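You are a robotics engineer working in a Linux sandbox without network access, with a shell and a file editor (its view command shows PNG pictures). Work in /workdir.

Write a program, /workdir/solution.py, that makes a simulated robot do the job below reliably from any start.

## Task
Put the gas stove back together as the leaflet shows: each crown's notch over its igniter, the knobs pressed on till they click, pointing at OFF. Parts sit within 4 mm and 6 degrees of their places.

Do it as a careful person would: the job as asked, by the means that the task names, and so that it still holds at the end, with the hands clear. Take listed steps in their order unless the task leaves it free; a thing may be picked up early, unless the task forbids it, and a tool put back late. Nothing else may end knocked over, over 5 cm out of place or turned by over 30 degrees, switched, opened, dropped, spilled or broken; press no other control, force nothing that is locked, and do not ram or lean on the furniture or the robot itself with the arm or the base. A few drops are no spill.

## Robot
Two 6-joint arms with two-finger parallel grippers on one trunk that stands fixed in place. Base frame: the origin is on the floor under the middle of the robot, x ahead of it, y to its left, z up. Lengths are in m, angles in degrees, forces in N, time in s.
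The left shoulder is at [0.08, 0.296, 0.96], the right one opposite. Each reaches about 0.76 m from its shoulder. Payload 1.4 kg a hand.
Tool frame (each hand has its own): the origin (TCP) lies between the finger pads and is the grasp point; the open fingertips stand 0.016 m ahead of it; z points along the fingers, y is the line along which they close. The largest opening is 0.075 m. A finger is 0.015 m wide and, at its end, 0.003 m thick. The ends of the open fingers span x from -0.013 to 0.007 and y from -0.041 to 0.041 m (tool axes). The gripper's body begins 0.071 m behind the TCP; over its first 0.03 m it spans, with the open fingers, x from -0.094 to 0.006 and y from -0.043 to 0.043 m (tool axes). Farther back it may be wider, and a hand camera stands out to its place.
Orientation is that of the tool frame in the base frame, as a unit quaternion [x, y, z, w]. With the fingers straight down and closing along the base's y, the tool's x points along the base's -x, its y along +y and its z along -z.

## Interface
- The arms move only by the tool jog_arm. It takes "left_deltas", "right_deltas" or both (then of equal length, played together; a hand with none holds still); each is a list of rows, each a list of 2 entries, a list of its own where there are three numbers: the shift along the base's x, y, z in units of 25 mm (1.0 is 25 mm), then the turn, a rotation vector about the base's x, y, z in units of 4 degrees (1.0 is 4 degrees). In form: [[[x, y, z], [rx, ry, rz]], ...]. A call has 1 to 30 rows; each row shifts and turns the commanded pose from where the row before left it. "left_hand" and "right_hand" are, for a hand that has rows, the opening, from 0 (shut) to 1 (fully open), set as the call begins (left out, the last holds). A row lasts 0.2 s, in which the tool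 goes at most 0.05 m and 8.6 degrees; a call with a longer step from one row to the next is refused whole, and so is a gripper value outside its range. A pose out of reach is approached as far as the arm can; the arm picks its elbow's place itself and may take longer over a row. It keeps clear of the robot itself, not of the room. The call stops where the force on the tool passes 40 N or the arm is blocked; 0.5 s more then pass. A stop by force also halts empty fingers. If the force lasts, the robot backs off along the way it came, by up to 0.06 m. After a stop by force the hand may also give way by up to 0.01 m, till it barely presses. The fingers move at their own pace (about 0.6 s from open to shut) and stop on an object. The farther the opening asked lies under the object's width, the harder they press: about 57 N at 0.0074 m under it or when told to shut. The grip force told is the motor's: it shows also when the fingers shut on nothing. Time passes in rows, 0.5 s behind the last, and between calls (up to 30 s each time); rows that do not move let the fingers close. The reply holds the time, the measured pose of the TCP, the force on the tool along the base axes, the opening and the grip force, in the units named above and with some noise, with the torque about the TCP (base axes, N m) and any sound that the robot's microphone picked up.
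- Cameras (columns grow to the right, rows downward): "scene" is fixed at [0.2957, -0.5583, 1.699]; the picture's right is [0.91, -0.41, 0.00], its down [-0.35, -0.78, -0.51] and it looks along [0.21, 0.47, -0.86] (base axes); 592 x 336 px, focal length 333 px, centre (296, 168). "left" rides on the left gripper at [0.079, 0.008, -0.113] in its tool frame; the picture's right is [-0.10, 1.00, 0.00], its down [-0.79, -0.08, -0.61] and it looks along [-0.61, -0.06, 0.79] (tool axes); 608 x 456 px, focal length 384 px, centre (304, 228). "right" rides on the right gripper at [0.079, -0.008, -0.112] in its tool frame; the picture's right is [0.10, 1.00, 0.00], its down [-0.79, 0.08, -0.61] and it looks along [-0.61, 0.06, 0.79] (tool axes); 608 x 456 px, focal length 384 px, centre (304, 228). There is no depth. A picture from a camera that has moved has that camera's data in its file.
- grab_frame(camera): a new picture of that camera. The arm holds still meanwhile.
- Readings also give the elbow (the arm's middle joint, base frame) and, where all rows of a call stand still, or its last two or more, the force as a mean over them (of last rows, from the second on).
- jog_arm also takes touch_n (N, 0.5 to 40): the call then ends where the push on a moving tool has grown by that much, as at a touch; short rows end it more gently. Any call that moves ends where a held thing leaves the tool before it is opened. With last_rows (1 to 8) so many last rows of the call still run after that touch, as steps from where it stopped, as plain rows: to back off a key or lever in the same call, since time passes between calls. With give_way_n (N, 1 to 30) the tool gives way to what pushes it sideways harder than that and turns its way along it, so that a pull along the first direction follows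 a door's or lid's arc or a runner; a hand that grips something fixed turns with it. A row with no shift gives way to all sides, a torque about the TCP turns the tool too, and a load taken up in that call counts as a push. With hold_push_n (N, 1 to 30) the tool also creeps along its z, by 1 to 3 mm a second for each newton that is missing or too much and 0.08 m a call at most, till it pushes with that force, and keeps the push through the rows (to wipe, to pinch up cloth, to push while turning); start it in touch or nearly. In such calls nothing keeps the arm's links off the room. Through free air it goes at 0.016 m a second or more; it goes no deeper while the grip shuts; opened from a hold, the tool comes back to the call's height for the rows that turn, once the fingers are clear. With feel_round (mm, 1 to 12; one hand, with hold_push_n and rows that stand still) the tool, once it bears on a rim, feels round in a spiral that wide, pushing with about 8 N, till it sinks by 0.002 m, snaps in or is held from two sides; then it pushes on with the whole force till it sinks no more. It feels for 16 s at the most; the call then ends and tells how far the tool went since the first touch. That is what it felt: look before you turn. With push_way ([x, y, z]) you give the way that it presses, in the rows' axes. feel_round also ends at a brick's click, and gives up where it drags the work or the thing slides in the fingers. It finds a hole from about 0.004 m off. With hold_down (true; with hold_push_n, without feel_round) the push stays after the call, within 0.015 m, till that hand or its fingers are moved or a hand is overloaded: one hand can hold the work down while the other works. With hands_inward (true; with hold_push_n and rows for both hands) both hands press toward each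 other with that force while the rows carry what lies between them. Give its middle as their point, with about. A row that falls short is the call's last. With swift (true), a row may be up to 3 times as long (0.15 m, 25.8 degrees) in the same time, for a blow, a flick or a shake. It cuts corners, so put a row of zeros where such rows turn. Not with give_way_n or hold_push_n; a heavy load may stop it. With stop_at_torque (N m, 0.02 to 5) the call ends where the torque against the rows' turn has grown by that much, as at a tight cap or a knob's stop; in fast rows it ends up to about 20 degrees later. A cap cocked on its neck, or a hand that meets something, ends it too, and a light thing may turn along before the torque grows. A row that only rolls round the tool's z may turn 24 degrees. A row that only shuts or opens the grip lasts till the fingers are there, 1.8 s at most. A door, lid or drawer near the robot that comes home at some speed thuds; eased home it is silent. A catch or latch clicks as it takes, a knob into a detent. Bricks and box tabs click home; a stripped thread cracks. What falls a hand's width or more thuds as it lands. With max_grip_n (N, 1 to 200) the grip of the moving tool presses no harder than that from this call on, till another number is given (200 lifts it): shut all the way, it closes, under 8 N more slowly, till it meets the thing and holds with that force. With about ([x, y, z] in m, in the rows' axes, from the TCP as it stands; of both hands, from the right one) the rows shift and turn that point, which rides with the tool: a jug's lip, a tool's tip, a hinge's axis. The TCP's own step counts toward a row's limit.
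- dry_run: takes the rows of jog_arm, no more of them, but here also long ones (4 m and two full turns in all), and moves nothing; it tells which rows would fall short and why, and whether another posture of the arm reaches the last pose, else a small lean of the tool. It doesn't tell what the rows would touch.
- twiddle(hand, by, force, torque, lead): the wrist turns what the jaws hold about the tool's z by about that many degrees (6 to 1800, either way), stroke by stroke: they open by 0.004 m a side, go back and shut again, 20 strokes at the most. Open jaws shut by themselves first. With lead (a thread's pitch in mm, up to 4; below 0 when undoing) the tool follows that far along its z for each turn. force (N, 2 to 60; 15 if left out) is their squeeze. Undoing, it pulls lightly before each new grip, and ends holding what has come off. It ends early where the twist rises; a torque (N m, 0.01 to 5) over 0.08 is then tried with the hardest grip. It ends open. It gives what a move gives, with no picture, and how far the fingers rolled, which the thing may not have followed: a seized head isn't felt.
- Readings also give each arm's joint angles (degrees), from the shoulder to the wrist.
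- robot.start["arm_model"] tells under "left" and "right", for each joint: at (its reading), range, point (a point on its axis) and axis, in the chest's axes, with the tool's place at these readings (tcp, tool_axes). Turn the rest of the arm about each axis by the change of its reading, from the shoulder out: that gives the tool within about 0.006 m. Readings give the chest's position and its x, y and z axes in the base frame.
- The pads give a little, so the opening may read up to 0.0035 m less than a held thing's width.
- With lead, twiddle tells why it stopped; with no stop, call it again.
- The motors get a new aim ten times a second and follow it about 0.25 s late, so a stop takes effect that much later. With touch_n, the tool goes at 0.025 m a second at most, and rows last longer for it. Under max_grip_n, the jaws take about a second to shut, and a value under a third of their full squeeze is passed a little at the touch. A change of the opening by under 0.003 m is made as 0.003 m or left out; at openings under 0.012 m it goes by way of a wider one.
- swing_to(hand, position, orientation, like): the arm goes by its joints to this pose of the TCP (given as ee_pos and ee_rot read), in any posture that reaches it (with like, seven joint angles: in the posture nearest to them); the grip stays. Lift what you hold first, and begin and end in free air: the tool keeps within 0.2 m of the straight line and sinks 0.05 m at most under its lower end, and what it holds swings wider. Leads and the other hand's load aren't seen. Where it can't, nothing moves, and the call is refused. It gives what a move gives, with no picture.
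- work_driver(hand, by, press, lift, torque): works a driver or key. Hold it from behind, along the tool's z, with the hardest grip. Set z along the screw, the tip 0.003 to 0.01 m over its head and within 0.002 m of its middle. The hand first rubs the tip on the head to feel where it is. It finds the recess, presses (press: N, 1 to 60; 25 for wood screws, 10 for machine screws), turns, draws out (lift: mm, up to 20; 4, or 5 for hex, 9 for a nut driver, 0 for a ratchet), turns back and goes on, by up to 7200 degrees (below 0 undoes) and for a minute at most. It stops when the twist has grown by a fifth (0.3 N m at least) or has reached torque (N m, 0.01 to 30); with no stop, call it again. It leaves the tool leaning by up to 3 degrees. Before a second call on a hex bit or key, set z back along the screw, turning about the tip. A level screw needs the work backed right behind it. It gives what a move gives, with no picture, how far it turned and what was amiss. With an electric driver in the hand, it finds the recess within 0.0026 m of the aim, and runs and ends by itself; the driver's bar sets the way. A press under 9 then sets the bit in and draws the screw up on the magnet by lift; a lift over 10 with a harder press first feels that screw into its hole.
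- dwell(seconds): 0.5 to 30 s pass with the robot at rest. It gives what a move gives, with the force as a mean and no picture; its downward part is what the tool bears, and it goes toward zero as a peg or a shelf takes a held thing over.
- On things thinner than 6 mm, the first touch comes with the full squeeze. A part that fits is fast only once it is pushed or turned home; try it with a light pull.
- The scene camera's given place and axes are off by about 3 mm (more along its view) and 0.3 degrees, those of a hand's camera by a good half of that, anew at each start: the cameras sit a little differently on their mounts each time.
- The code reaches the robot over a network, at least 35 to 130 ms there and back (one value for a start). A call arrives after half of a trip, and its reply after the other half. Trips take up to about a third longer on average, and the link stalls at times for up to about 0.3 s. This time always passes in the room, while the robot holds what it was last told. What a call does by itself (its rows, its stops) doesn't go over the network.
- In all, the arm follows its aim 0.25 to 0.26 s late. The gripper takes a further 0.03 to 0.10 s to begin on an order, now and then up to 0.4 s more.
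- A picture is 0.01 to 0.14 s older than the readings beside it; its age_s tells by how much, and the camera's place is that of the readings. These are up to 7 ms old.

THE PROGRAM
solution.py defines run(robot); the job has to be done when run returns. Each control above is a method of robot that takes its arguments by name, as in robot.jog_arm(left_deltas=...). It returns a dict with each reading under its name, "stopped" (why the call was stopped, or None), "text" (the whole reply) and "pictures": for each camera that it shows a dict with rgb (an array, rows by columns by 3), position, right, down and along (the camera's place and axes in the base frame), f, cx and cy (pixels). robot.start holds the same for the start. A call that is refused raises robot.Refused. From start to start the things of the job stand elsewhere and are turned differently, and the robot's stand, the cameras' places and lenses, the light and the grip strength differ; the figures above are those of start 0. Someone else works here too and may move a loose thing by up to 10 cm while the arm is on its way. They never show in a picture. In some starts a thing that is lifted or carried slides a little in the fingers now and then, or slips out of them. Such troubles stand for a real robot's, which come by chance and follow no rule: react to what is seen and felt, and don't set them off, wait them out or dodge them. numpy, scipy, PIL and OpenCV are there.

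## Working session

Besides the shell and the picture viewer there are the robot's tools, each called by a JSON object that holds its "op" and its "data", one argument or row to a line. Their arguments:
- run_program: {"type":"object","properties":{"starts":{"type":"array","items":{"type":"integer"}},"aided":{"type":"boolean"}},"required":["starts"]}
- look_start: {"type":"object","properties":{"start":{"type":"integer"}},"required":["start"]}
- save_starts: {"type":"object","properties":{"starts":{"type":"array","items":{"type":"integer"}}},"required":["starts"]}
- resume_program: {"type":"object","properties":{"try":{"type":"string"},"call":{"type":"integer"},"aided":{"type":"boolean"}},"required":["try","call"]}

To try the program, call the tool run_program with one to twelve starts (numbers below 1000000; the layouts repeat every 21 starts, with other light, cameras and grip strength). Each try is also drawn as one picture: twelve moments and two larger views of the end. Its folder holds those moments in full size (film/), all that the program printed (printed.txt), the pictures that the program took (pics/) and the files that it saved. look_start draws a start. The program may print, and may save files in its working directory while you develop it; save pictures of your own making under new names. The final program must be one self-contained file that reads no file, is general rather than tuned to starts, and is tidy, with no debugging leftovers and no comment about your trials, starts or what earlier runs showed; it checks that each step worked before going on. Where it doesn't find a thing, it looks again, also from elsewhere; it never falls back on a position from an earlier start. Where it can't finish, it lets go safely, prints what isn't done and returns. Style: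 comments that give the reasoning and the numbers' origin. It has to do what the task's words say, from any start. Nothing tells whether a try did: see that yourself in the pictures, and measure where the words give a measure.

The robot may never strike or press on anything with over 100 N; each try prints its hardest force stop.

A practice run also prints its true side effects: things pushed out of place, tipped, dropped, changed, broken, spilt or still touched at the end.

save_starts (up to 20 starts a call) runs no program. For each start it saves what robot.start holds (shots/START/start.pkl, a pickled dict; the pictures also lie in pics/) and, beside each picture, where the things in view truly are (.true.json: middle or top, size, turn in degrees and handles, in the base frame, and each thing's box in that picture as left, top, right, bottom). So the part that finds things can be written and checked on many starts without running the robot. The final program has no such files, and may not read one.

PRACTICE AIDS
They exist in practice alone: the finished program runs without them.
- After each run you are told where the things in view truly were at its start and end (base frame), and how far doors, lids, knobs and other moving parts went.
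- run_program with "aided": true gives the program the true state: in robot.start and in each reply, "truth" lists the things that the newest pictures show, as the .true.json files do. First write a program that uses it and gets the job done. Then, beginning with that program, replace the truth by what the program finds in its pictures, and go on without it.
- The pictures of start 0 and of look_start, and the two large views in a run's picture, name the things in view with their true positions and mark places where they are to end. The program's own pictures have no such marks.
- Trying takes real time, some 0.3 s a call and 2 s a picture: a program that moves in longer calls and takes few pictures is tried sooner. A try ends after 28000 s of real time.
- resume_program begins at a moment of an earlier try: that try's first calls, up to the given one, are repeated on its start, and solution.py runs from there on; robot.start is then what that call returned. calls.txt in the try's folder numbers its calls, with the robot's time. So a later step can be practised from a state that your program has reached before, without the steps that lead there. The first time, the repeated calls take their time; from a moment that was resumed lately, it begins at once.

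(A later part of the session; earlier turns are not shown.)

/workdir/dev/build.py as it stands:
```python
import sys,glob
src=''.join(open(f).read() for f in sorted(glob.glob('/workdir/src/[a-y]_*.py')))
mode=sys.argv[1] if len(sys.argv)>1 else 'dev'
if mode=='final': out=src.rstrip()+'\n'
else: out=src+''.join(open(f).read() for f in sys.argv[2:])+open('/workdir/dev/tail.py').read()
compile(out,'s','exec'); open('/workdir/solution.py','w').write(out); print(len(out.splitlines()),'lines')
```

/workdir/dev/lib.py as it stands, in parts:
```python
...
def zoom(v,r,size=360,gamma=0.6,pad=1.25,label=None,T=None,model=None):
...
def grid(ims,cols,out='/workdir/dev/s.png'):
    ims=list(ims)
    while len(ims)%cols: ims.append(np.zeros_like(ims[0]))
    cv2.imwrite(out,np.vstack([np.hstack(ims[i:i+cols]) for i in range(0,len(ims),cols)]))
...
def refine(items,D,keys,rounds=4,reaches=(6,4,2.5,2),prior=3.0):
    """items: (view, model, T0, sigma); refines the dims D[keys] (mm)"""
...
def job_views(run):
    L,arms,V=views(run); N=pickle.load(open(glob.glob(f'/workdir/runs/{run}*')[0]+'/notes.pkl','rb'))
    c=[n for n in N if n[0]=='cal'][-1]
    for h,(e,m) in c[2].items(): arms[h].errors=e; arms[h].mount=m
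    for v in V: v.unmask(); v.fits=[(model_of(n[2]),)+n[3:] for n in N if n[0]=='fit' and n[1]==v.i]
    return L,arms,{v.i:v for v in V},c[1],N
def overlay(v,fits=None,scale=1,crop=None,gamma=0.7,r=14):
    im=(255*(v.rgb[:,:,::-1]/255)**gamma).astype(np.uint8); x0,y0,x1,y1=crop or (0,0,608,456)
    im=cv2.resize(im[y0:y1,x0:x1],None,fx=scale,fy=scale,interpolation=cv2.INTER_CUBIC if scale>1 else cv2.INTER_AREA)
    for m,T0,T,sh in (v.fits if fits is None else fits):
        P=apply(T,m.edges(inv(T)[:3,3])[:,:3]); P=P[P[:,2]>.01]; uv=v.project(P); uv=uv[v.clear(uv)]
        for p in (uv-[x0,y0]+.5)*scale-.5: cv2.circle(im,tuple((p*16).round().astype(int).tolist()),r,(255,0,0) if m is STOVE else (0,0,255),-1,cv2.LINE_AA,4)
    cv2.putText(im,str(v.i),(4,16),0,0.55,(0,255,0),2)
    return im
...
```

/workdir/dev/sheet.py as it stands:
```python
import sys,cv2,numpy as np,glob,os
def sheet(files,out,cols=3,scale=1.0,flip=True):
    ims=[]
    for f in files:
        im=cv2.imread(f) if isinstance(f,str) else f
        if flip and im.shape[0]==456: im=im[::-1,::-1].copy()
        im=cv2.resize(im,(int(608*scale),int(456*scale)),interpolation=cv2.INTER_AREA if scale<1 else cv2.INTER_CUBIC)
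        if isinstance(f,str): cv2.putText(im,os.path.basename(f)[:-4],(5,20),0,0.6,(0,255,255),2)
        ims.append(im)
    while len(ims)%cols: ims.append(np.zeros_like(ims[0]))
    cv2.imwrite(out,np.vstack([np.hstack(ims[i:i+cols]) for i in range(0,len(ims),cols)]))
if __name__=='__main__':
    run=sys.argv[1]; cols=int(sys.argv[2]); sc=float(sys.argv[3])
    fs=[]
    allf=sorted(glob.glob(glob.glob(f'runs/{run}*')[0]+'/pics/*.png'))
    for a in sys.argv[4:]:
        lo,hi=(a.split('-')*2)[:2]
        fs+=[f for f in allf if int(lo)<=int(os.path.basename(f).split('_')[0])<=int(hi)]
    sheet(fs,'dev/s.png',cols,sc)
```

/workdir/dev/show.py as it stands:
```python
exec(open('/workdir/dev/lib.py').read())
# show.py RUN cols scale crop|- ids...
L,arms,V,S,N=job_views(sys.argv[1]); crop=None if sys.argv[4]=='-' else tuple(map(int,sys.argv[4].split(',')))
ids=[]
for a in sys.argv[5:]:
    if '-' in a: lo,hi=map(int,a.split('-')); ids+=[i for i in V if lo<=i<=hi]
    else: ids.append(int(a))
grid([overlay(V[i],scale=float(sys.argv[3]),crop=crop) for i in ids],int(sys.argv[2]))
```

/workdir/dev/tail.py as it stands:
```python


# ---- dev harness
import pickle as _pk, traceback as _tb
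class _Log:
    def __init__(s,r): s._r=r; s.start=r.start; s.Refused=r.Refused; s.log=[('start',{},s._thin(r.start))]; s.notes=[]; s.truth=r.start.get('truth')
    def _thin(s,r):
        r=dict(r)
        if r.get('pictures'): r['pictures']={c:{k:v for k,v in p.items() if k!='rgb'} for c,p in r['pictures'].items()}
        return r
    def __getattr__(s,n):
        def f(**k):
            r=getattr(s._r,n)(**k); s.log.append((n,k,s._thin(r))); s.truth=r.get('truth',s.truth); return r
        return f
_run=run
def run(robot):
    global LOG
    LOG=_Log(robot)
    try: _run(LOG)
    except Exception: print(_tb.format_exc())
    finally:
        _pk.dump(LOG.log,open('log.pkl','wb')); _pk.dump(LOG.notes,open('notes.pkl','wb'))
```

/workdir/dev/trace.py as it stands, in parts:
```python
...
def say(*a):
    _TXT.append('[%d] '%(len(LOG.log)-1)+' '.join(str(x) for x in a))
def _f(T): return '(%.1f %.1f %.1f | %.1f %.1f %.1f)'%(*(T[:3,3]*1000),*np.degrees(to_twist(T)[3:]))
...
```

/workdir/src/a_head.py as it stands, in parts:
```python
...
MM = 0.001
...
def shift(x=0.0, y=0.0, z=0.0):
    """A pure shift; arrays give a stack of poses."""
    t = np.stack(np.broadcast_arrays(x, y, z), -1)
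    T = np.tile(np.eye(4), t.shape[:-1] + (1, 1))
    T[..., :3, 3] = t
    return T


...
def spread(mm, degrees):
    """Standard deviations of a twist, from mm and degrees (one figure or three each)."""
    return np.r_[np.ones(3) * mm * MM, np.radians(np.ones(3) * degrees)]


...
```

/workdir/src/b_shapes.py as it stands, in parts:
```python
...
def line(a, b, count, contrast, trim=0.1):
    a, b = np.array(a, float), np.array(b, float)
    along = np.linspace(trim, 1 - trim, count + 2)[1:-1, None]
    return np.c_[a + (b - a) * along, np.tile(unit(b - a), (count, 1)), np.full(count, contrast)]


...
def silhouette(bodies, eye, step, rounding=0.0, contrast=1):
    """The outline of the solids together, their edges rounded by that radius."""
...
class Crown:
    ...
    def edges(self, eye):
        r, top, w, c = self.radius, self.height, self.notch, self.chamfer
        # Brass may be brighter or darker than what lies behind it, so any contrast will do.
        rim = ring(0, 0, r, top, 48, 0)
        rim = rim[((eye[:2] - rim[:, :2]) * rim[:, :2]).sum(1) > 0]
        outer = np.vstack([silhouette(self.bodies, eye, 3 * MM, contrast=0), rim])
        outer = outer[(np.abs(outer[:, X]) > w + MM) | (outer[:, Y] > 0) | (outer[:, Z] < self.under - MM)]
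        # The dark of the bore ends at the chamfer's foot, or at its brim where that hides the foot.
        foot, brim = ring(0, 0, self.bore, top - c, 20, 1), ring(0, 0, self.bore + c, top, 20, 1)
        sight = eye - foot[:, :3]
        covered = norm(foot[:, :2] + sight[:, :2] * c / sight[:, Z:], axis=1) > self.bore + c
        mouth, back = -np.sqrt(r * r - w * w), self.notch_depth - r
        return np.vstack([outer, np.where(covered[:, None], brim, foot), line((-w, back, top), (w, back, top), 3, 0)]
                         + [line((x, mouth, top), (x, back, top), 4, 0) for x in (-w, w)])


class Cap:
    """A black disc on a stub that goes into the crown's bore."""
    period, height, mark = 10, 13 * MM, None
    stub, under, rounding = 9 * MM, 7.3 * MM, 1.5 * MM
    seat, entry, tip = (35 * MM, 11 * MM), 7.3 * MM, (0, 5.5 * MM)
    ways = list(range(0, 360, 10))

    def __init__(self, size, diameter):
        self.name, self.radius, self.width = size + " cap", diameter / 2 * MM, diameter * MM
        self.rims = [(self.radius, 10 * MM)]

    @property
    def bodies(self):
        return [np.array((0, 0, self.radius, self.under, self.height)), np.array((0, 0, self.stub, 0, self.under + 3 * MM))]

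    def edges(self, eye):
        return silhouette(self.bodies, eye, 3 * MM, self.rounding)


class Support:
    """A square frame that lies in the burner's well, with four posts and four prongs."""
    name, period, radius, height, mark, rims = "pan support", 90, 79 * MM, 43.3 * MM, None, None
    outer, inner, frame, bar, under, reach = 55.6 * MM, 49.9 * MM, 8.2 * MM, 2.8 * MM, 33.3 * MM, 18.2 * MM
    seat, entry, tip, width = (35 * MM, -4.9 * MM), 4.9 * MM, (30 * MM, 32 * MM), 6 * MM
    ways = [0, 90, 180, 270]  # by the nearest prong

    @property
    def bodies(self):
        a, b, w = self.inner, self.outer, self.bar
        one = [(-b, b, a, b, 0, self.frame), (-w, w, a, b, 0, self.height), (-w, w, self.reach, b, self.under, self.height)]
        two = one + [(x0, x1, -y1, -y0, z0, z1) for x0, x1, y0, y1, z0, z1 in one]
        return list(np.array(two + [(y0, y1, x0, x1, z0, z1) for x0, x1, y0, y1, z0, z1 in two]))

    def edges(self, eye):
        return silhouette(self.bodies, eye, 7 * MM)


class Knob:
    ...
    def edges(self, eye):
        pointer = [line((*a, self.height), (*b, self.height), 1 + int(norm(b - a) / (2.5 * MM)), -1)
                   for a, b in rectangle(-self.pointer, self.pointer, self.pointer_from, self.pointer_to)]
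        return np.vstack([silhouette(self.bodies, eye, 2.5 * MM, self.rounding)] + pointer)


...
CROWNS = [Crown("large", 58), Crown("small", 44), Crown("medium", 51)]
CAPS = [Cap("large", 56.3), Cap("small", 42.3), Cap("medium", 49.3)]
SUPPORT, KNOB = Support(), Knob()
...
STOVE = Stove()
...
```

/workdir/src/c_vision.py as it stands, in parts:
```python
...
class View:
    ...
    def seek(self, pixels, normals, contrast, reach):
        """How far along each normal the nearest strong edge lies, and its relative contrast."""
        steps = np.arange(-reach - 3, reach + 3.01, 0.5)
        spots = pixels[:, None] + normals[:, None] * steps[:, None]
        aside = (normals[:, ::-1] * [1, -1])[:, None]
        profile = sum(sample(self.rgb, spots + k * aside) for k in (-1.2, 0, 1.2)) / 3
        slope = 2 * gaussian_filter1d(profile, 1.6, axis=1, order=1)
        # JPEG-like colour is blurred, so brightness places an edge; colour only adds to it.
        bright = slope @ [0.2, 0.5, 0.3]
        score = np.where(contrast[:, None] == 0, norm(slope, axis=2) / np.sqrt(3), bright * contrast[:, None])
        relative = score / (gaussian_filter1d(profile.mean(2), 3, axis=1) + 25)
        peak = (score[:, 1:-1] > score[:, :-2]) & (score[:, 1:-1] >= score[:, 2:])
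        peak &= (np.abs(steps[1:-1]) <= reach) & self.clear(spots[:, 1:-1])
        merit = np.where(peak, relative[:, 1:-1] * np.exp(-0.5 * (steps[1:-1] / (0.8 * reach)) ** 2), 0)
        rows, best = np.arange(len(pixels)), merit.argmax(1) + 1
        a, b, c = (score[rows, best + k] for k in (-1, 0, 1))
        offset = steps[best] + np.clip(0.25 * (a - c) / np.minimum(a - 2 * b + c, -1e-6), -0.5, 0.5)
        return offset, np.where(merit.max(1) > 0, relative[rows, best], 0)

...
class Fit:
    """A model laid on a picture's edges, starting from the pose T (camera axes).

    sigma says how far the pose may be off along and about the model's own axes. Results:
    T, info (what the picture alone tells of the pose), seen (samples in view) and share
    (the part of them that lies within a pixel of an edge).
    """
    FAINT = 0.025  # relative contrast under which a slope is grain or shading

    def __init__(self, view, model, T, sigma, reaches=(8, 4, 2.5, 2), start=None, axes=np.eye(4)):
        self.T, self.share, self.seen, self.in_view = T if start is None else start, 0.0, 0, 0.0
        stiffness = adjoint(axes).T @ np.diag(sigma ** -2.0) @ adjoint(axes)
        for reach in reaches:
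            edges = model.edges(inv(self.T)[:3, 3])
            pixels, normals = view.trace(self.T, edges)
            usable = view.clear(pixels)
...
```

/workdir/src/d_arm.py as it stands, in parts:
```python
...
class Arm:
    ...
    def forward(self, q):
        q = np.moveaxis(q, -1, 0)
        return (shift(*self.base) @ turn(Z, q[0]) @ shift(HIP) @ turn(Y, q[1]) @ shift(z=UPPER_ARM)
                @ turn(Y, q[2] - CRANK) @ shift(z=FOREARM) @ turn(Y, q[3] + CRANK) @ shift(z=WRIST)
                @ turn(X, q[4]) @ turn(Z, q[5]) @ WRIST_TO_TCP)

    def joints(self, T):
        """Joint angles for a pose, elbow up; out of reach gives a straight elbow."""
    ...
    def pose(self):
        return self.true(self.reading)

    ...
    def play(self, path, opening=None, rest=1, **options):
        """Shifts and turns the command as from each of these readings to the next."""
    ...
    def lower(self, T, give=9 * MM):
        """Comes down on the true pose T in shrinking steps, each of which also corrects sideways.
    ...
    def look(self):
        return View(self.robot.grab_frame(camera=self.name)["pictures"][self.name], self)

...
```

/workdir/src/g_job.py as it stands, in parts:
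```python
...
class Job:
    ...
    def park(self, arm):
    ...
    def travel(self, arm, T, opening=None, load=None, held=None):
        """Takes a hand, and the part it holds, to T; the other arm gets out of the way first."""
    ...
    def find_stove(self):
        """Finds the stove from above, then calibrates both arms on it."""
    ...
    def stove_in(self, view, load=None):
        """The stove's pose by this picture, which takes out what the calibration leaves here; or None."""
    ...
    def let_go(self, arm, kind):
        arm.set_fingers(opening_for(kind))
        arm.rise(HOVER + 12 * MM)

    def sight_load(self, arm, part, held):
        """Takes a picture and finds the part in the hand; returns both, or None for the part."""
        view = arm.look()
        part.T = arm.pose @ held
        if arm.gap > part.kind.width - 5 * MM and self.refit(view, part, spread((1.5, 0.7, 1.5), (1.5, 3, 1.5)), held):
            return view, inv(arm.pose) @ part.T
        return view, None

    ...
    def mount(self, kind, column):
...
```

View /workdir/dev/s.png

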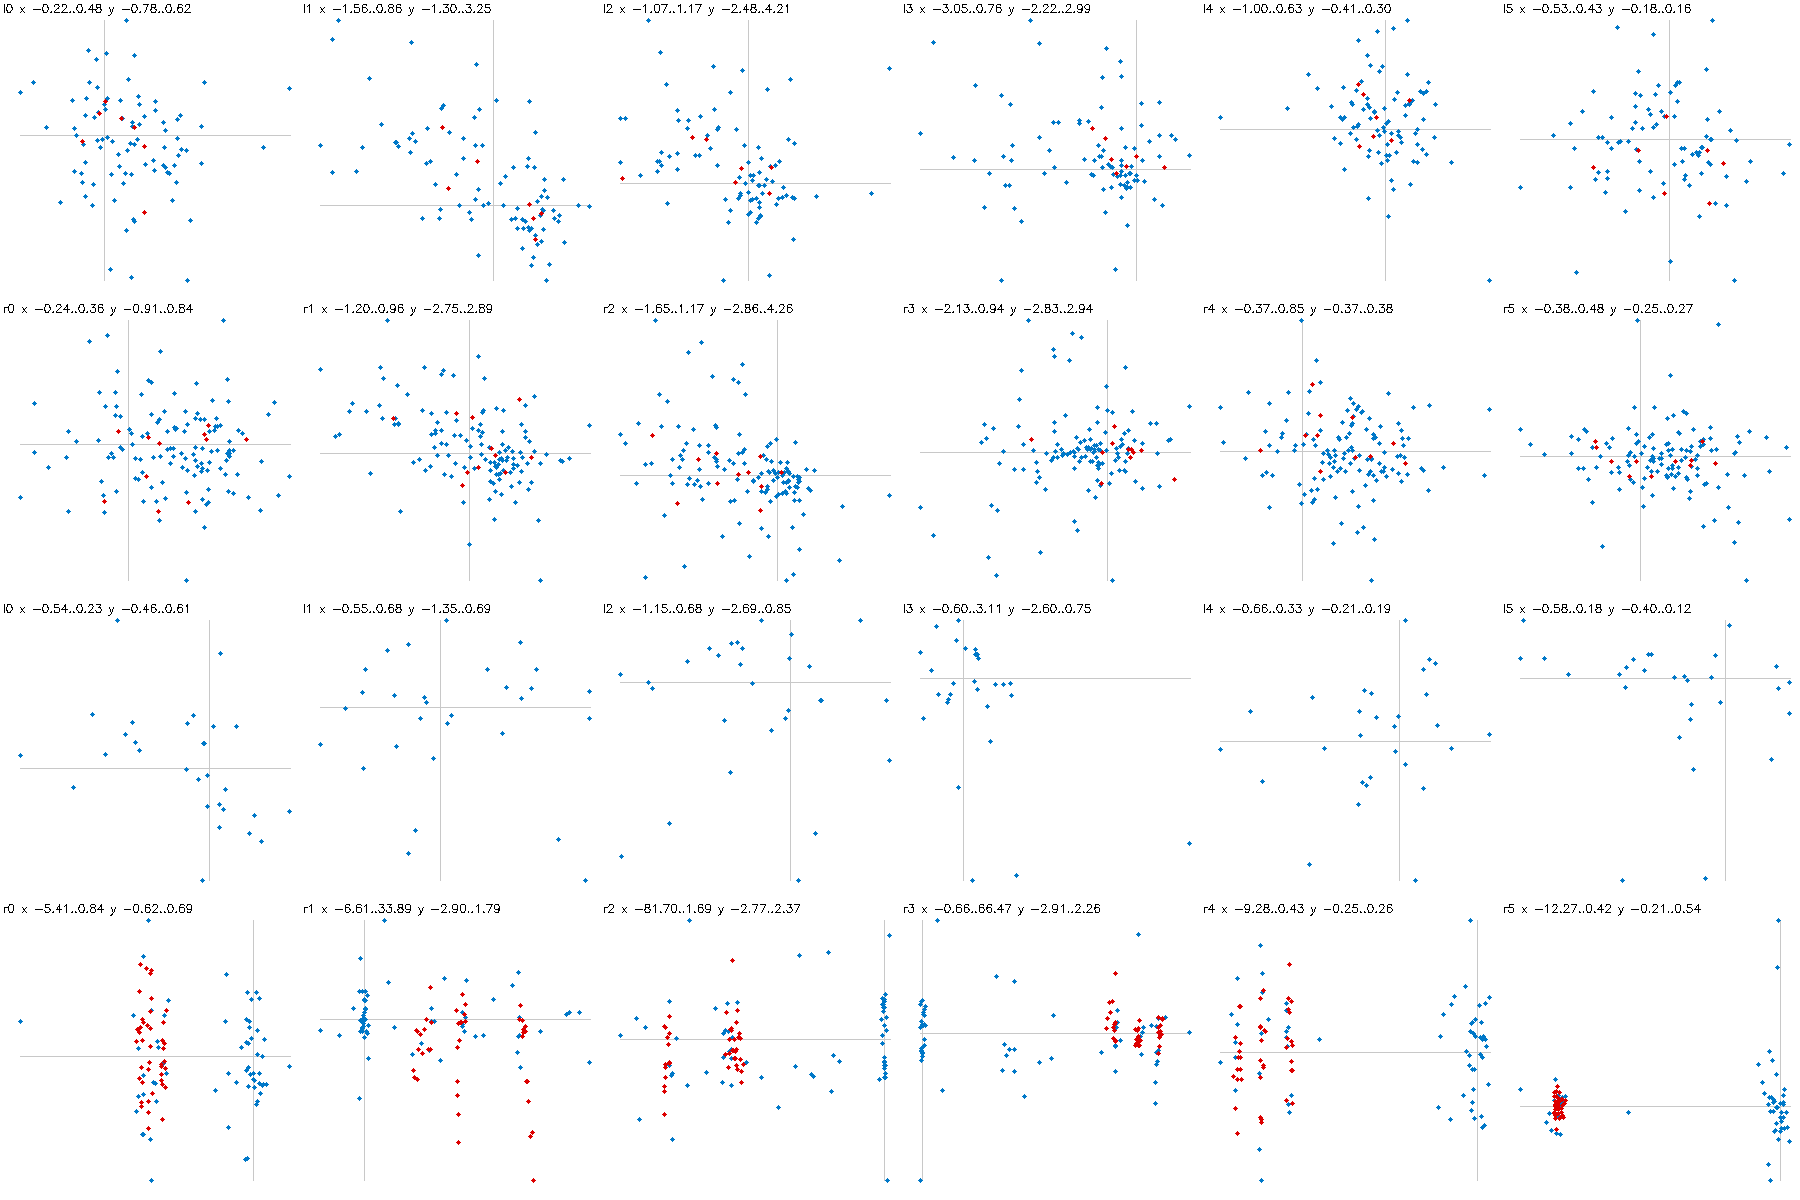

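```bash
cd /workdir; cat > dev/x3.py <<'E'
def jac(A,q):
    T=A.forward(q); D=A.forward(q+np.eye(6)*0.01)
    return np.c_[(D[:,:3,3]-T[:3,3]),Rotation.from_matrix(D[:,:3,:3]@T[:3,:3].T).as_rotvec()].T/np.radians(0.01)
def insert(self, arm, part, held, goal):
    kind, on_stove = part.kind, inv(self.stove) @ goal
    self.travel(arm, shift(z=kind.entry + 15 * MM) @ goal @ inv(held), load=part, held=held)
    for stop in (kind.entry + 3 * MM, -2 * MM):
        view, held = self.sight_load(arm, part, held)
        stove = self.stove_in(view, part)
        goal = (self.stove if stove is None else stove) @ on_stove
        arm.lower(shift(z=stop) @ goal @ inv(held),give=14*MM)
    def rep(): say('   at',_f(inv(goal)@arm.pose@held),'F',arm.force,arm.reply[arm.name+'_ft_torque'],arm.reply['stopped'],[(k,v) for k,v in arm.reply.items() if not k.startswith(('left','right','chest')) and k not in('t','text','pictures','truth','stopped')])
    rep(); _,held=self.sight_load(arm, part, held)
    col=round(on_stove[0,3]/0.135)
    if col==-1:
        q=arm.joints(arm.reading); dq=np.degrees(jac(arm,q).T@[0,0,-1,0,0,0]/[80,80,80,10,10,10]); say('dq',dq.round(2)); F=0
        for k in range(16):
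            ok=arm.play(arm.forward(q+dq*np.linspace(F,F+2,4)[:,None]),rest=3); F+=2; rep()
            if not ok or arm.force[2]>30: break
        arm.look()
        arm.play(arm.forward(q+dq*np.linspace(F,0,12)[:,None]),rest=3); rep()
    elif col==1:
        for f in (10,20,30):
            arm.play([arm.reading], rest=25, hold_push_n=f, push_way=[0, 0, -1]); rep(); arm.play([arm.reading],rest=3); rep()
    else:
        arm.play([arm.reading], rest=10, hold_push_n=28, feel_round=4, push_way=[0, 0, -1]); rep(); arm.play([arm.reading],rest=3); rep()
    self.sight_load(arm, part, held)
    self.let_go(arm, kind)
Job.insert=insert
def run(robot):
    job = Job(robot); job.find_stove()
    for column in (0, 2, 1): job.mount(KNOB, column)
    for arm in job.arms: job.park(arm)
E
python3 dev/build.py dev dev/x3.py dev/trace.py
```

```text
1352 lines
```

{"op": "run_program", "data": {
  "starts": [18],
  "aided": true
}}

```text
start 18: the program ran to its end; ended at 252 s after 86 calls; force stops 0; side effects: none; picture: runs/011_start18/film.png
truly, at the start (base frame, m): gas stove middle [0.57, -0.047, 0.776], turned -92.0 degrees; large burner crown middle [0.358, 0.022, 0.751], turned -54.0 degrees; large burner cap middle [0.342, -0.079, 0.746], turned -113.0 degrees; square pan support middle [0.634, 0.363, 0.762], turned -18.0 degrees; small burner crown middle [0.424, -0.378, 0.751], turned 0.0 degrees; small burner cap middle [0.477, -0.316, 0.746], turned -96.0 degrees; square pan support middle [0.463, 0.307, 0.762], turned 131.0 degrees; medium burner crown middle [0.326, -0.274, 0.751], turned 6.0 degrees; medium burner cap middle [0.391, -0.176, 0.746], turned -110.0 degrees; square pan support middle [0.641, -0.383, 0.762], turned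 -152.0 degrees; control knob middle [0.339, 0.102, 0.751], turned -2.0 degrees; control knob middle [0.274, -0.159, 0.751], turned 138.0 degrees; control knob middle [0.316, 0.195, 0.751], turned 149.0 degrees
truly, at the end (base frame, m): gas stove middle [0.57, -0.047, 0.776], turned -92.0 degrees; square pan support middle [0.634, 0.363, 0.762], turned -18.0 degrees; small burner crown middle [0.424, -0.378, 0.751], turned 0.0 degrees; small burner cap middle [0.477, -0.316, 0.746], turned -96.0 degrees; square pan support middle [0.463, 0.307, 0.762], turned 131.0 degrees; medium burner crown middle [0.326, -0.274, 0.751], turned 6.0 degrees; medium burner cap middle [0.391, -0.176, 0.746], turned -110.0 degrees; square pan support middle [0.641, -0.383, 0.762], turned -152.0 degrees; control knob middle [0.274, -0.159, 0.751], turned 138.0 degrees
Traceback (most recent call last):
  File "solution.py", line 1349, in run
    try: _run(LOG)
         ~~~~^^^^^
  File "solution.py", line 1329, in run
    try: _run0(robot)
         ~~~~~^^^^^^^
  File "solution.py", line 1288, in run
    for column in (0, 2, 1): job.mount(KNOB, column)
                             ~~~~~~~~~^^^^^^^^^^^^^^
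  File "solution.py", line 1300, in g
    r=f(*a,**k)
  File "solution.py", line 1242, in mount
    raise GiveUp(f"the {kind.name} could not be put in place")
<run_path>.GiveUp: the knob could not be put in place
```

```bash
cd /workdir; tail -n +2 runs/011_start18/trace.txt | cut -c1-200; tail -n 22 runs/010_start17/trace.txt | cut -c1-150; python3 dev/show.py 011_start18 4 0.7 - 44-70
```

```text
[46] == mount knob 0
[49] pick left lean 20 (277.2 -161.8 744.2 | 0.0 0.0 138.6) clarity 2.77 q [-63.  62.  58.  52.  19.  67.]
[53]   refit False 0.50 (0.0 0.0 0.0 | 0.0 0.0 0.0) in tool 
[53] picked None gap 0.0291
[57] pick left lean 20 (277.4 -162.0 744.2 | 0.0 0.0 138.3) clarity 2.68 q [-63.  62.  58.  53.  19.  67.]
[61]   refit False 0.50 (0.0 0.0 0.0 | 0.0 0.0 0.0) in tool 
[61] picked None gap 0.0291
[65] pick left lean 20 (277.4 -162.0 744.2 | 0.0 0.0 138.6) clarity 2.89 q [-63.  62.  58.  52.  19.  67.]
[69]   refit True 0.54 (-2.5 3.1 4.7 | 0.0 0.0 -1.2) in tool 
[75]   lower 0.0 calls 6 (-0.0 0.0 0.0 | 0.2 0.1 -0.1) F [-0.8  1.8  0.3]
[76]   refit False 0.42 (0.0 0.0 0.0 | -0.0 0.0 0.0) in tool 
[78] picked None gap 0.0291
[82] pick left lean 20 (277.3 -163.2 744.2 | 0.0 0.0 138.2) clarity 2.84 q [-63.  62.  58.  53.  19.  67.]
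[86]   refit False 0.46 (0.0 -0.0 0.0 | 0.0 0.0 0.0) in tool 
[86] picked None gap 0.0291
[162]   refit True 0.82 (-0.1 -0.2 -0.0 | -0.2 0.1 0.1) in tool 
[166] == mount large cap 0
[190] pick left lean 35 (346.0 -100.6 744.7 | 0.0 0.0 -0.2) clarity 0.00 q [-54.  42. 103.   0.   4.   5.]
[194]   refit True 0.61 (-0.5 1.0 0.4 | -0.1 0.1 0.0) in tool 
[199]   lower 0.3 calls 5 (-1.3 0.5 0.3 | 0.3 0.1 -0.2) F [-2.   3.7  3.4]
[200]   refit False 0.40 (-0.0 0.0 0.0 | -0.0 -0.0 0.0) in tool 
[202] picked None gap 0.0751
[206] pick left lean 35 (346.1 -100.3 744.7 | 0.0 0.0 -0.3) clarity 0.00 q [-54.  42. 103.   0.   4.   5.]
[210]   refit True 0.63 (-1.4 -0.0 0.5 | -0.2 0.1 -0.0) in tool 
[216]   lower -0.6 calls 6 (0.5 0.5 -0.6 | -0.1 0.2 0.2) F [ 0.5 -0.4 -0.2]
[217]   refit False 0.37 (0.0 0.0 0.0 | -0.0 0.0 -0.0) in tool 
[219] picked None gap 0.0751
[223] pick left lean 35 (345.9 -100.2 744.7 | 0.0 0.0 -0.3) clarity 0.00 q [-54.  42. 103.   0.   4.   5.]
[227]   refit True 0.60 (-1.8 -0.2 0.5 | -0.2 0.0 -0.0) in tool 
[232]   lower -0.3 calls 5 (-0.2 0.6 -0.3 | -0.0 0.1 0.1) F [-4.5  4.8  2.1]
[233]   refit False 0.35 (0.0 -0.0 0.0 | -0.0 0.0 -0.0) in tool 
[235] picked None gap 0.0751
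[239] pick left lean 35 (346.2 -100.1 744.7 | 0.0 0.0 0.6) clarity 0.00 q [-54.  42. 103.   0.   3.   5.]
[243]   refit True 0.61 (-1.3 -0.2 0.3 | -0.1 -0.0 -0.0) in tool 
[248]   lower -0.2 calls 5 (-0.3 1.1 -0.2 | 0.2 0.0 -0.1) F [-3.4  5.1  0.6]
[249]   refit False 0.44 (0.0 0.0 0.0 | -0.0 -0.0 -0.0) in tool 
[251] picked None gap 0.0751
```

```bash
cd /workdir; cat > dev/sh2.py <<'E'
exec(open('/workdir/dev/lib.py').read())
# sh2.py cols size RUN:id,id ... : zoom on the first fit of each view
ims=[]
for a in sys.argv[3:]:
    run,ids=a.split(':'); L,arms,V,S,N=job_views(run)
    for i in map(int,ids.split(',')):
        v=V[i]; m,T0,T,sh=[f for f in v.fits if f[0] is not STOVE][0]
        f=Fit(v,m,T,spread(.01,.01),(2,)); ims.append(zoom(v,f,int(sys.argv[2]),pad=1.5,label='%d %.2f'%(i,f.share)))
grid(ims,int(sys.argv[1]))
E
python3 dev/sh2.py 4 420 011_start18:53,69,76 010_start17:194,200 010_start4:148,159,162,183,220,223,169
```

```text
(no output)
```

View /workdir/dev/s.png

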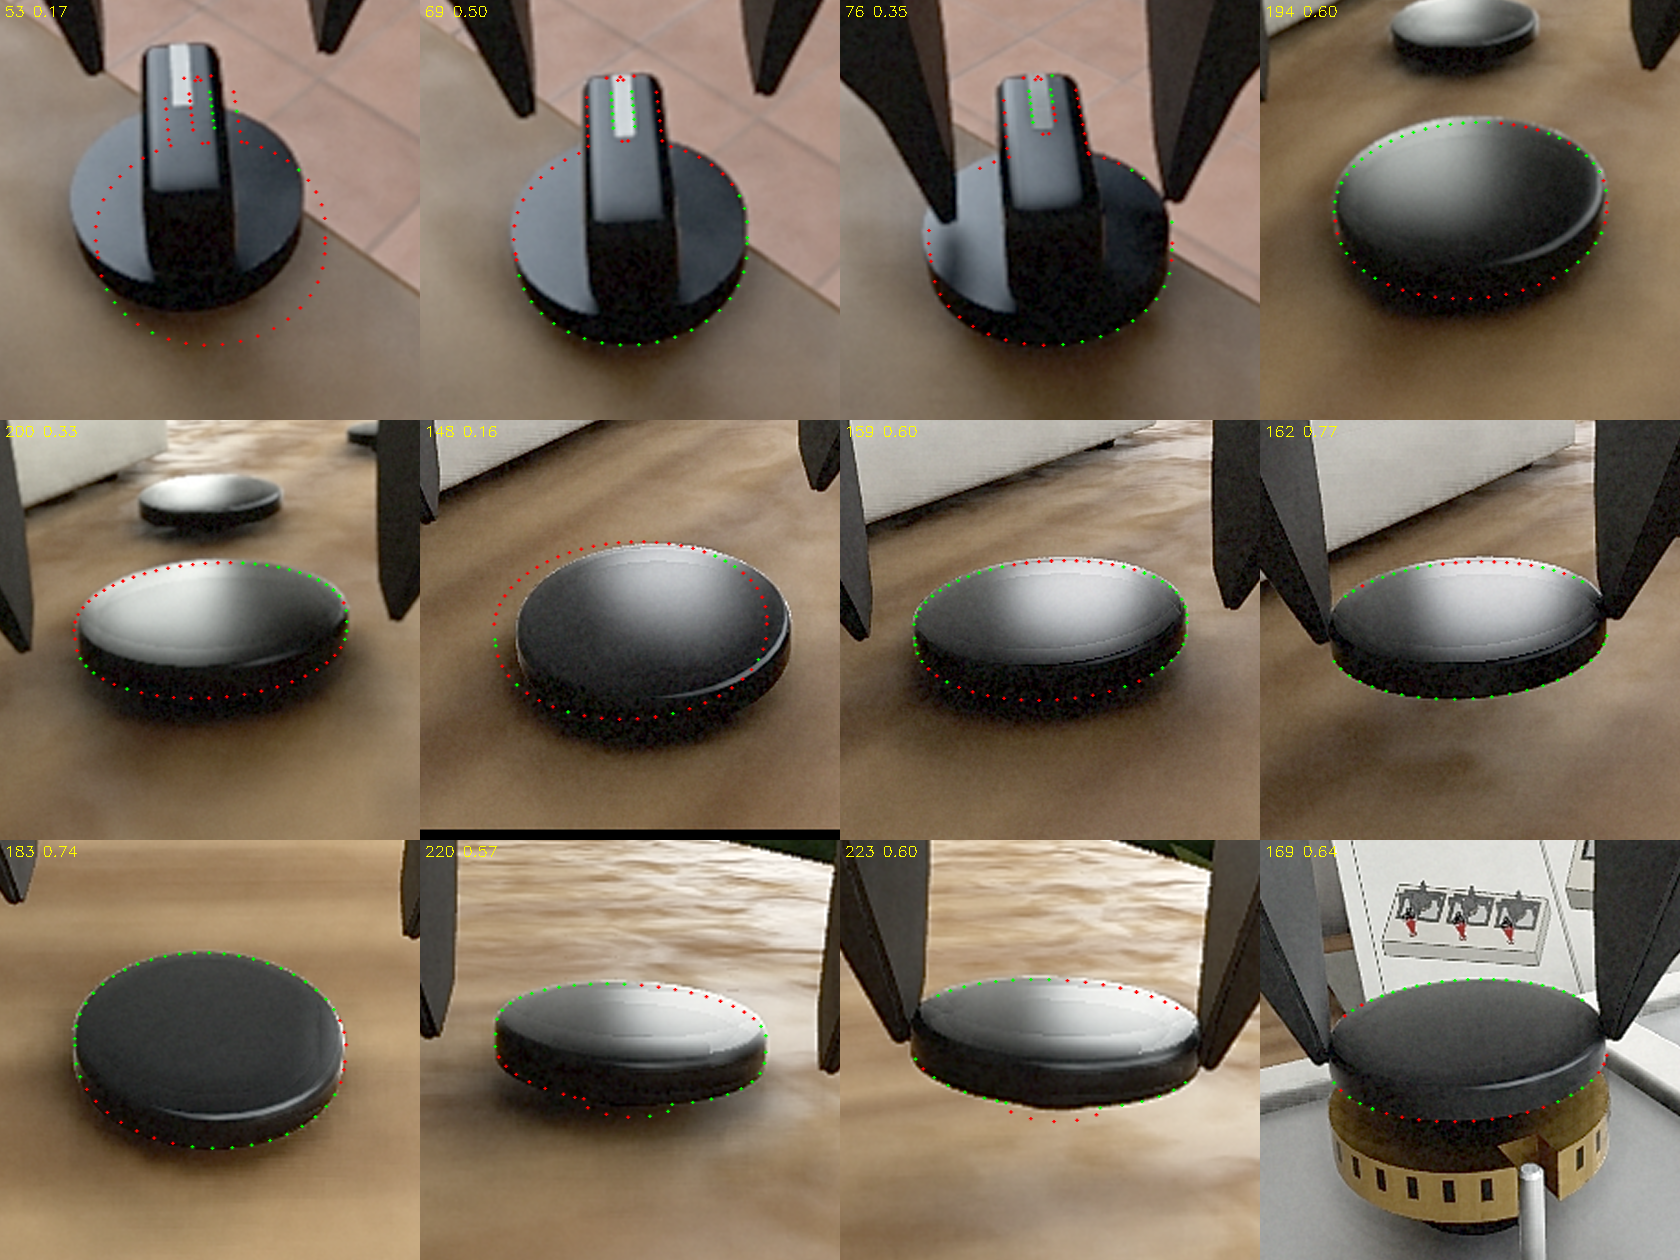

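```bash
cd /workdir; cat > dev/crop.py <<'E'
exec(open('/workdir/dev/lib.py').read())
# crop.py cols scale w,h RUN:id@x,y ...
ims=[]; w,h=map(int,sys.argv[3].split(',')); cache={}
for a in sys.argv[4:]:
    run,r=a.split(':'); i,c=r.split('@'); x,y=map(int,c.split(','))
    if run not in cache: cache[run]=job_views(run)[2]
    v=cache[run][int(i.rstrip('n'))]; ims.append(overlay(v,[] if i.endswith('n') else None,float(sys.argv[2]),(x-w//2,y-h//2,x+w//2,y+h//2),gamma=0.55,r=16)[::-1,::-1])
grid(ims,int(sys.argv[1]))
E
python3 dev/crop.py 3 3.2 180,130 010_start4:223n@305,165 010_start4:226n@305,140 010_start4:236n@305,140 010_start4:325n@300,100 010_start4:124n@305,150 010_start4:135n@305,150  010_start4:72n@305,170 010_start4:138n@304,135 010_start4:177n@304,135
```

```text
Traceback (most recent call last):
  File "/workdir/dev/crop.py", line 7, in <module>
    v=cache[run][int(i.rstrip('n'))]; ims.append(overlay(v,[] if i.endswith('n') else None,float(sys.argv[2]),(x-w//2,y-h//2,x+w//2,y+h//2),gamma=0.55,r=16)[::-1,::-1])
      ~~~~~~~~~~^^^^^^^^^^^^^^^^^^^^
KeyError: 138
```

```bash
cd /workdir; python3 dev/crop.py 3 3.2 180,130 010_start4:223n@305,165 010_start4:226n@305,140 010_start4:236n@305,140 010_start4:325n@300,100 010_start4:124n@305,150 010_start4:135n@305,150  010_start4:72n@305,170 010_start4:139n@304,135 010_start4:178n@304,135
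```

```text
(no output)
```

View /workdir/dev/s.png

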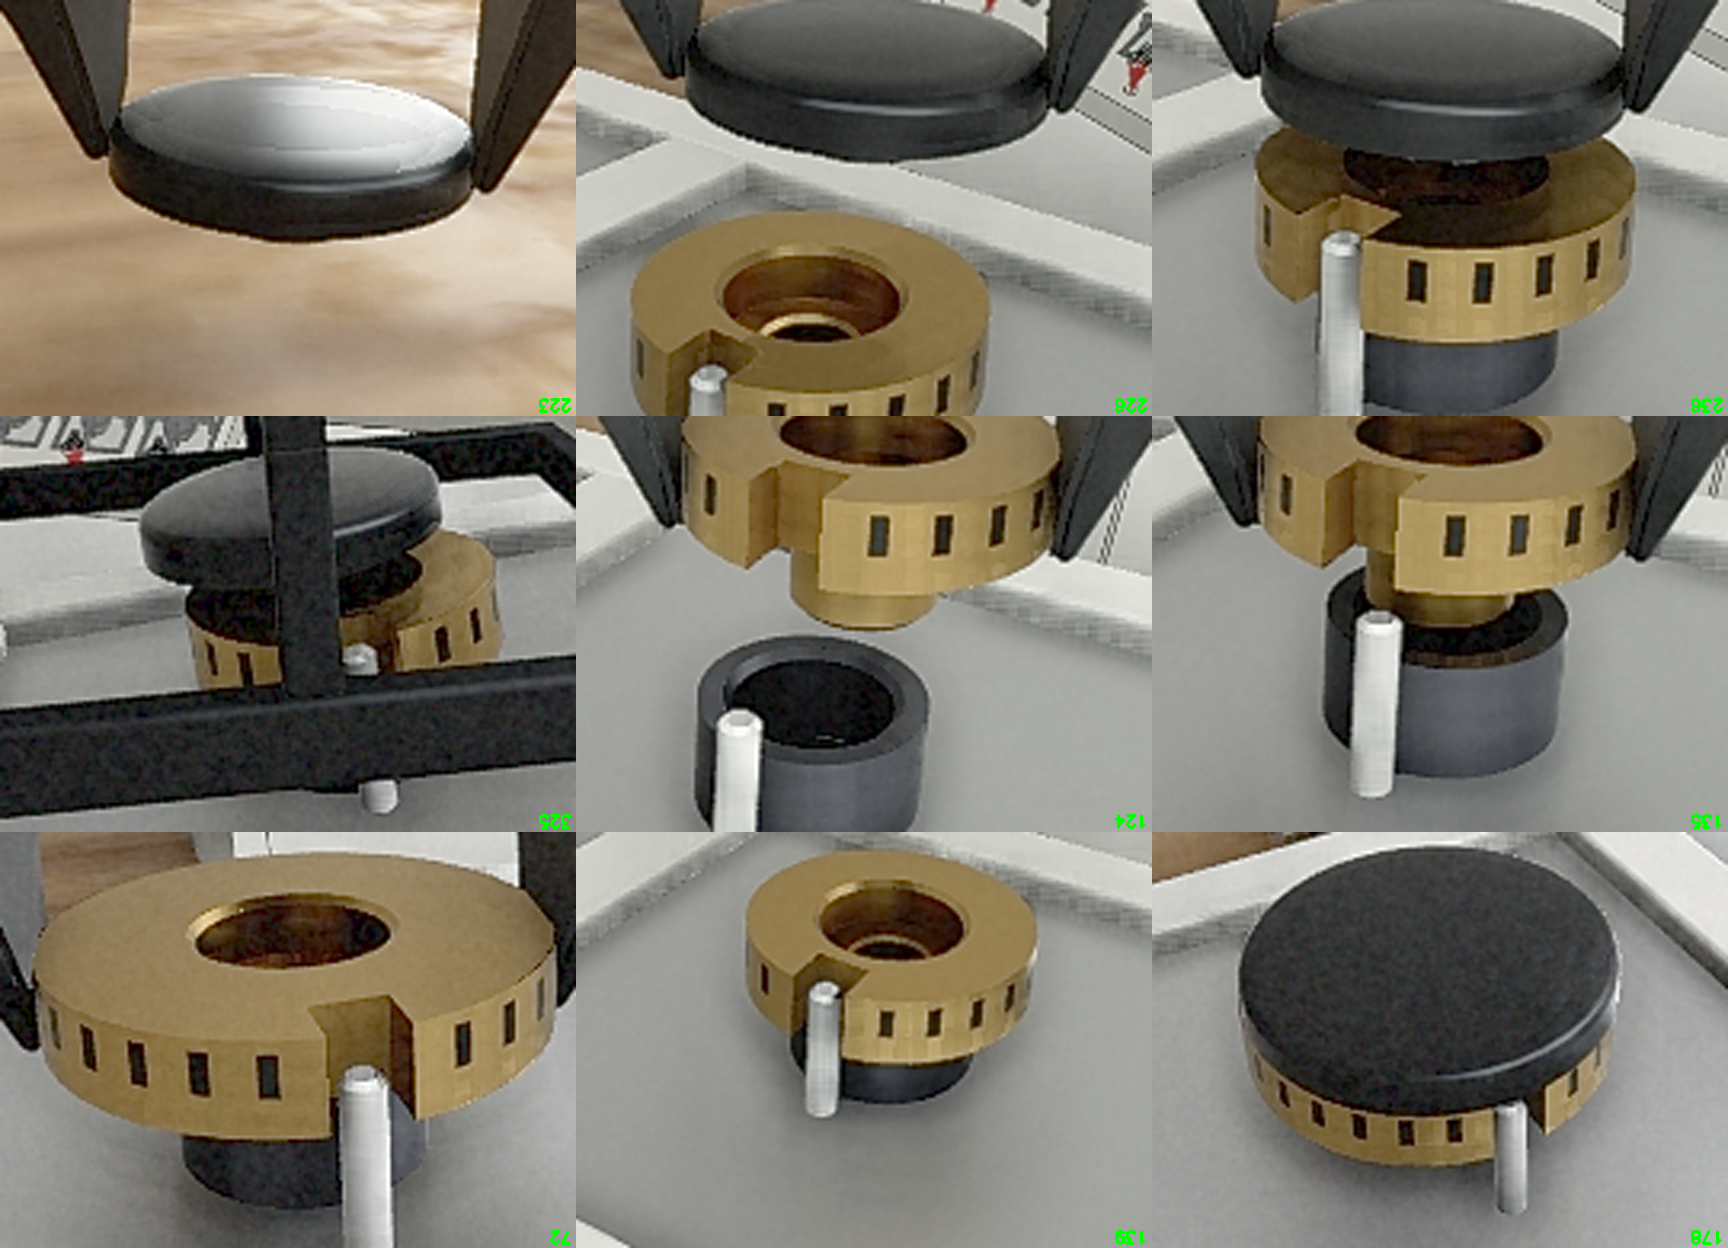

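```bash
cd /workdir; python3 - <<'E'
p='src/b_shapes.py'; s=open(p).read()
s=s.replace('''        return np.vstack([outer, np.where(covered[:, None], brim, foot), line((-w, back, top), (w, back, top), 3, 0)]
                         + [line((x, mouth, top), (x, back, top), 4, 0) for x in (-w, w)])
''','''        notch = [line((-w, back, top), (w, back, top), 3, 0)] + [line((x, mouth, top), (x, back, top), 3, 0) for x in (-w, w)]
        notch += [line((x, mouth, top), (x, mouth, self.under), 4, 0) for x in (-w, w) if eye[Y] < -0.6 * norm(eye)]
        return np.vstack([outer, np.where(covered[:, None], brim, foot)] + notch)
''')
a=s.index('class Cap:'); b=s.index('class Support:')
s=s[:a]+'''class Cap:
    """A glossy black disc, rounded above, on a stub that goes into the crown's bore."""
    period, height, mark = 10, 12.5 * MM, None
    stub, under, rounding = 8 * MM, 6 * MM, 1.5 * MM
    seat, entry, tip = (35 * MM, 13 * MM), 6 * MM, (0, 5.5 * MM)
    ways = list(range(0, 360, 10))

    def __init__(self, size, diameter):
        self.name, self.radius, self.width = size + " cap", diameter / 2 * MM, diameter * MM
        self.rims = [(self.radius, 10 * MM)]

    @property
    def bodies(self):
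        return [np.array((0, 0, self.radius, self.under, self.height)), np.array((0, 0, self.stub, 0, self.under))]

    def edges(self, eye):
        # Glare can make its top the brighter side of an edge.
        lower = silhouette(self.bodies, eye, 3 * MM)
        upper = silhouette(self.bodies[:1], eye, 3 * MM, self.rounding, contrast=0)
        return np.vstack([lower[lower[:, Z] < 10 * MM], upper[upper[:, Z] > 10 * MM]])


'''+s[b:]
s=s.replace('''        return np.vstack([silhouette(self.bodies, eye, 2.5 * MM, self.rounding)] + pointer)''','''        outline = silhouette(self.bodies, eye, 2.5 * MM, self.rounding)
        outline[outline[:, Z] > self.skirt / 2, 6] = 0  # glossy like the caps
        return np.vstack([outline] + pointer)''')
s=s.replace('Cap("large", 56.3), Cap("small", 42.3), Cap("medium", 49.3)','Cap("large", 57), Cap("small", 43), Cap("medium", 50)')
open(p,'w').write(s)
p='src/c_vision.py'; s=open(p).read()
old=s[s.index("        slope = 2 * gaussian_filter1d(profile, 1.6"):s.index("        peak = (score[:, 1:-1]")]
new='''        slope = 2 * gaussian_filter1d(profile, 1.6, axis=1, order=1)

        def rate(slope):
            # Colour is more blurred than brightness, so it counts only where the contrast is unknown.
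            return np.where(contrast[:, None] == 0, norm(slope, axis=2) / np.sqrt(3), slope @ [0.2, 0.5, 0.3] * contrast[:, None])

        # Shadows, glare and wood grain are soft: only what is sharper than 3 pixels tells of an edge.
        score, soft = rate(slope), rate(gaussian_filter1d(slope, 6, axis=1))
        relative = (score - np.maximum(soft, 0)) / (gaussian_filter1d(profile.mean(2), 3, axis=1) + 25)
'''
s=s.replace(old,new).replace("steps = np.arange(-reach - 3, reach + 3.01, 0.5)","steps = np.arange(-reach - 6, reach + 6.01, 0.5)").replace("FAINT = 0.025","FAINT = 0.014")
open(p,'w').write(s)
E
cat >> dev/lib.py <<'E'
class Dims(dict):
    """dict view (mm) on attributes: key -> list of (obj, attr) that move together"""
    def __init__(s,m): s.m=m; dict.__init__(s,{k:getattr(*v[0])*1000 for k,v in m.items()})
    def __setitem__(s,k,x):
        d=(x-s[k])/1000; dict.__setitem__(s,k,x)
        for o,a in s.m[k]: setattr(o,a,getattr(o,a)+d)
E
cat > dev/u14.py <<'E'
exec(open('/workdir/dev/lib.py').read())
items=[]
for run in ('010_start4','010_start17','011_start18'):
    L,arms,V,S,N=job_views(run)
    for v in V.values():
        for m,T0,T,sh in v.fits:
            if m is not STOVE and sh>0.5: items.append((v,m,T,spread(2,.7),v.gap<m.width+0.002))
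for cls,ks,keys in ((Cap,CAPS,['height','rounding','stub']),(Crown,CROWNS,['under','stub','bore','notch','notch_depth'])):
    it=[i[:4] for i in items if isinstance(i[1],cls) and i[4]]; print(len(it))
    D=Dims({k:[(cls,k)] for k in keys}); refine(it,D,keys,prior=1.5)
    it=[i[:4] for i in items if isinstance(i[1],cls) and not i[4]]
    print('table',np.round([Fit(*i).share for i in it],2))
it=[i[:4] for i in items if i[1] is SUPPORT]; keys=['outer','inner','frame','bar','under','reach']
refine(it,Dims({k:[(Support,k)] for k in keys}),keys,prior=1.5)
E
python3 dev/u14.py; python3 dev/u9.py | cut -c1-200
```

```text
12
{'height': 11.73, 'rounding': 1.78, 'stub': 8.56} sd [0.3  0.61 0.35] share [0.35 0.51 0.72 1.  ]
table [0.68 0.77 0.87 0.77 0.74 0.83 0.61 0.54 0.52 0.54]
26
{'under': 12.14, 'stub': 9.16, 'bore': 10.77, 'notch': 4.09, 'notch_depth': 7.39} sd [0.05 0.16 0.03 0.02 0.09] share [0.7  0.77 0.83 0.89]
table [0.93 0.94 0.91 0.9  0.9  0.81 0.86 0.83 0.92 0.9  0.9  0.9  0.76 0.79]
{'outer': 55.64, 'inner': 50.29, 'frame': 8.34, 'bar': 2.9, 'under': 33.04, 'reach': 18.17} sd [0.07 0.05 0.05 0.02 0.09 0.11] share [0.83 0.84 0.89 0.93]
2 [0.91 1.   0.95 0.85 1.   0.98 0.81 1.   0.93 0.98 0.94 0.99]
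3 [0.92 0.98 0.96 0.89 0.94 0.95 0.9  0.93 0.93 0.97 0.93 1.  ]
5 [0.86 0.95 0.94 0.9  1.   0.95 0.86 0.98 0.94 1.   0.97 0.98]
11 [0.84 0.98 0.95 0.87 1.   0.88 0.85 0.95 0.93 0.95 0.87 0.97]
14 [0.89 0.95 0.9  0.88 1.   0.87 0.92 1.   0.95 1.   0.92 0.97]
17 [0.87 0.98 0.94 0.92 0.91 0.92 0.89 1.   0.89 1.   0.94 0.85]
1.4131688872973125 0.9767909407615661 5
large crown 13 share [0.7  0.79 0.84] z [-3.  -0.1  1.2] d [3.2 7.5] yaw [  0.4   1.  159.3] 
     false 184 [(0.54, 1.0, -1, 'large cap'), (0.53, 0.7, 0, '-'), (0.52, 1.0, -1, 'medium crown'), (0.47, 1.0, 1, 'medium crown')]
small crown 14 share [0.67 0.76 0.85] z [-1.3 -0.2  0.6] d [2.3 6.7] yaw [  1.  105.7 179.6] 
     false 198 [(0.48, 0.7, 1, '-'), (0.48, 0.6, 0, 'medium crown'), (0.47, 1.0, 0, 'medium cap'), (0.46, 1.0, 0, 'small cap')]
medium crown 18 share [0.75 0.81 0.85] z [-2.3 -0.8 -0. ] d [3.8 8.8] yaw [ 1.4  2.1 11. ] 
     false 188 [(0.57, 1.0, 1, 'large cap'), (0.54, 1.0, 0, '-'), (0.53, 1.0, 1, 'large cap'), (0.53, 1.0, 1, 'large cap')]
large cap 20 share [0.25 0.81 0.94] z [-0.8 -0.1  0.4] d [ 4.8 12.6] yaw [2.6 4.1 4.5] 
     false 179 [(0.59, 1.0, 0, 'medium crown'), (0.54, 1.0, -2, '-'), (0.52, 1.0, 0, 'medium crown'), (0.52, 1.0, 0, 'medium crown')]
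small cap 11 share [0.81 0.96 1.  ] z [-0.8 -0.1  0.3] d [4.1 7.7] yaw [0.8 2.2 4.4] 
     false 209 [(0.74, 1.0, 2, '-'), (0.63, 1.0, 2, '-'), (0.61, 0.7, 1, 'medium cap'), (0.57, 1.0, 1, 'knob')]
medium cap 15 share [0.47 0.91 0.93] z [-0.8 -0.2  0.5] d [4.4 8.9] yaw [2.9 4.  4.5] 
     false 201 [(0.64, 0.8, 0, 'small crown'), (0.61, 0.8, 0, 'large cap'), (0.57, 1.0, 0, 'large cap'), (0.54, 1.0, 0, 'large cap')]
pan support 45 share [0.4  0.88 0.91] z [-4.7 -0.9  4.4] d [3.7 8.6] yaw [0.2 0.6 1. ] 
     false 84 [(0.48, 0.6, -1, '-'), (0.46, 0.8, 0, '-'), (0.4, 0.7, -1, '-'), (0.39, 0.8, -1, '-')]
knob 39 share [0.6  0.85 0.94] z [-1.4  0.2  1.3] d [3.8 9.3] yaw [  1.    3.6 139. ] 
     false 175 [(0.58, 1.0, 0, 'small crown'), (0.5, 1.0, -1, 'small crown'), (0.48, 1.0, -1, '-'), (0.47, 1.0, 0, 'medium cap')]
```

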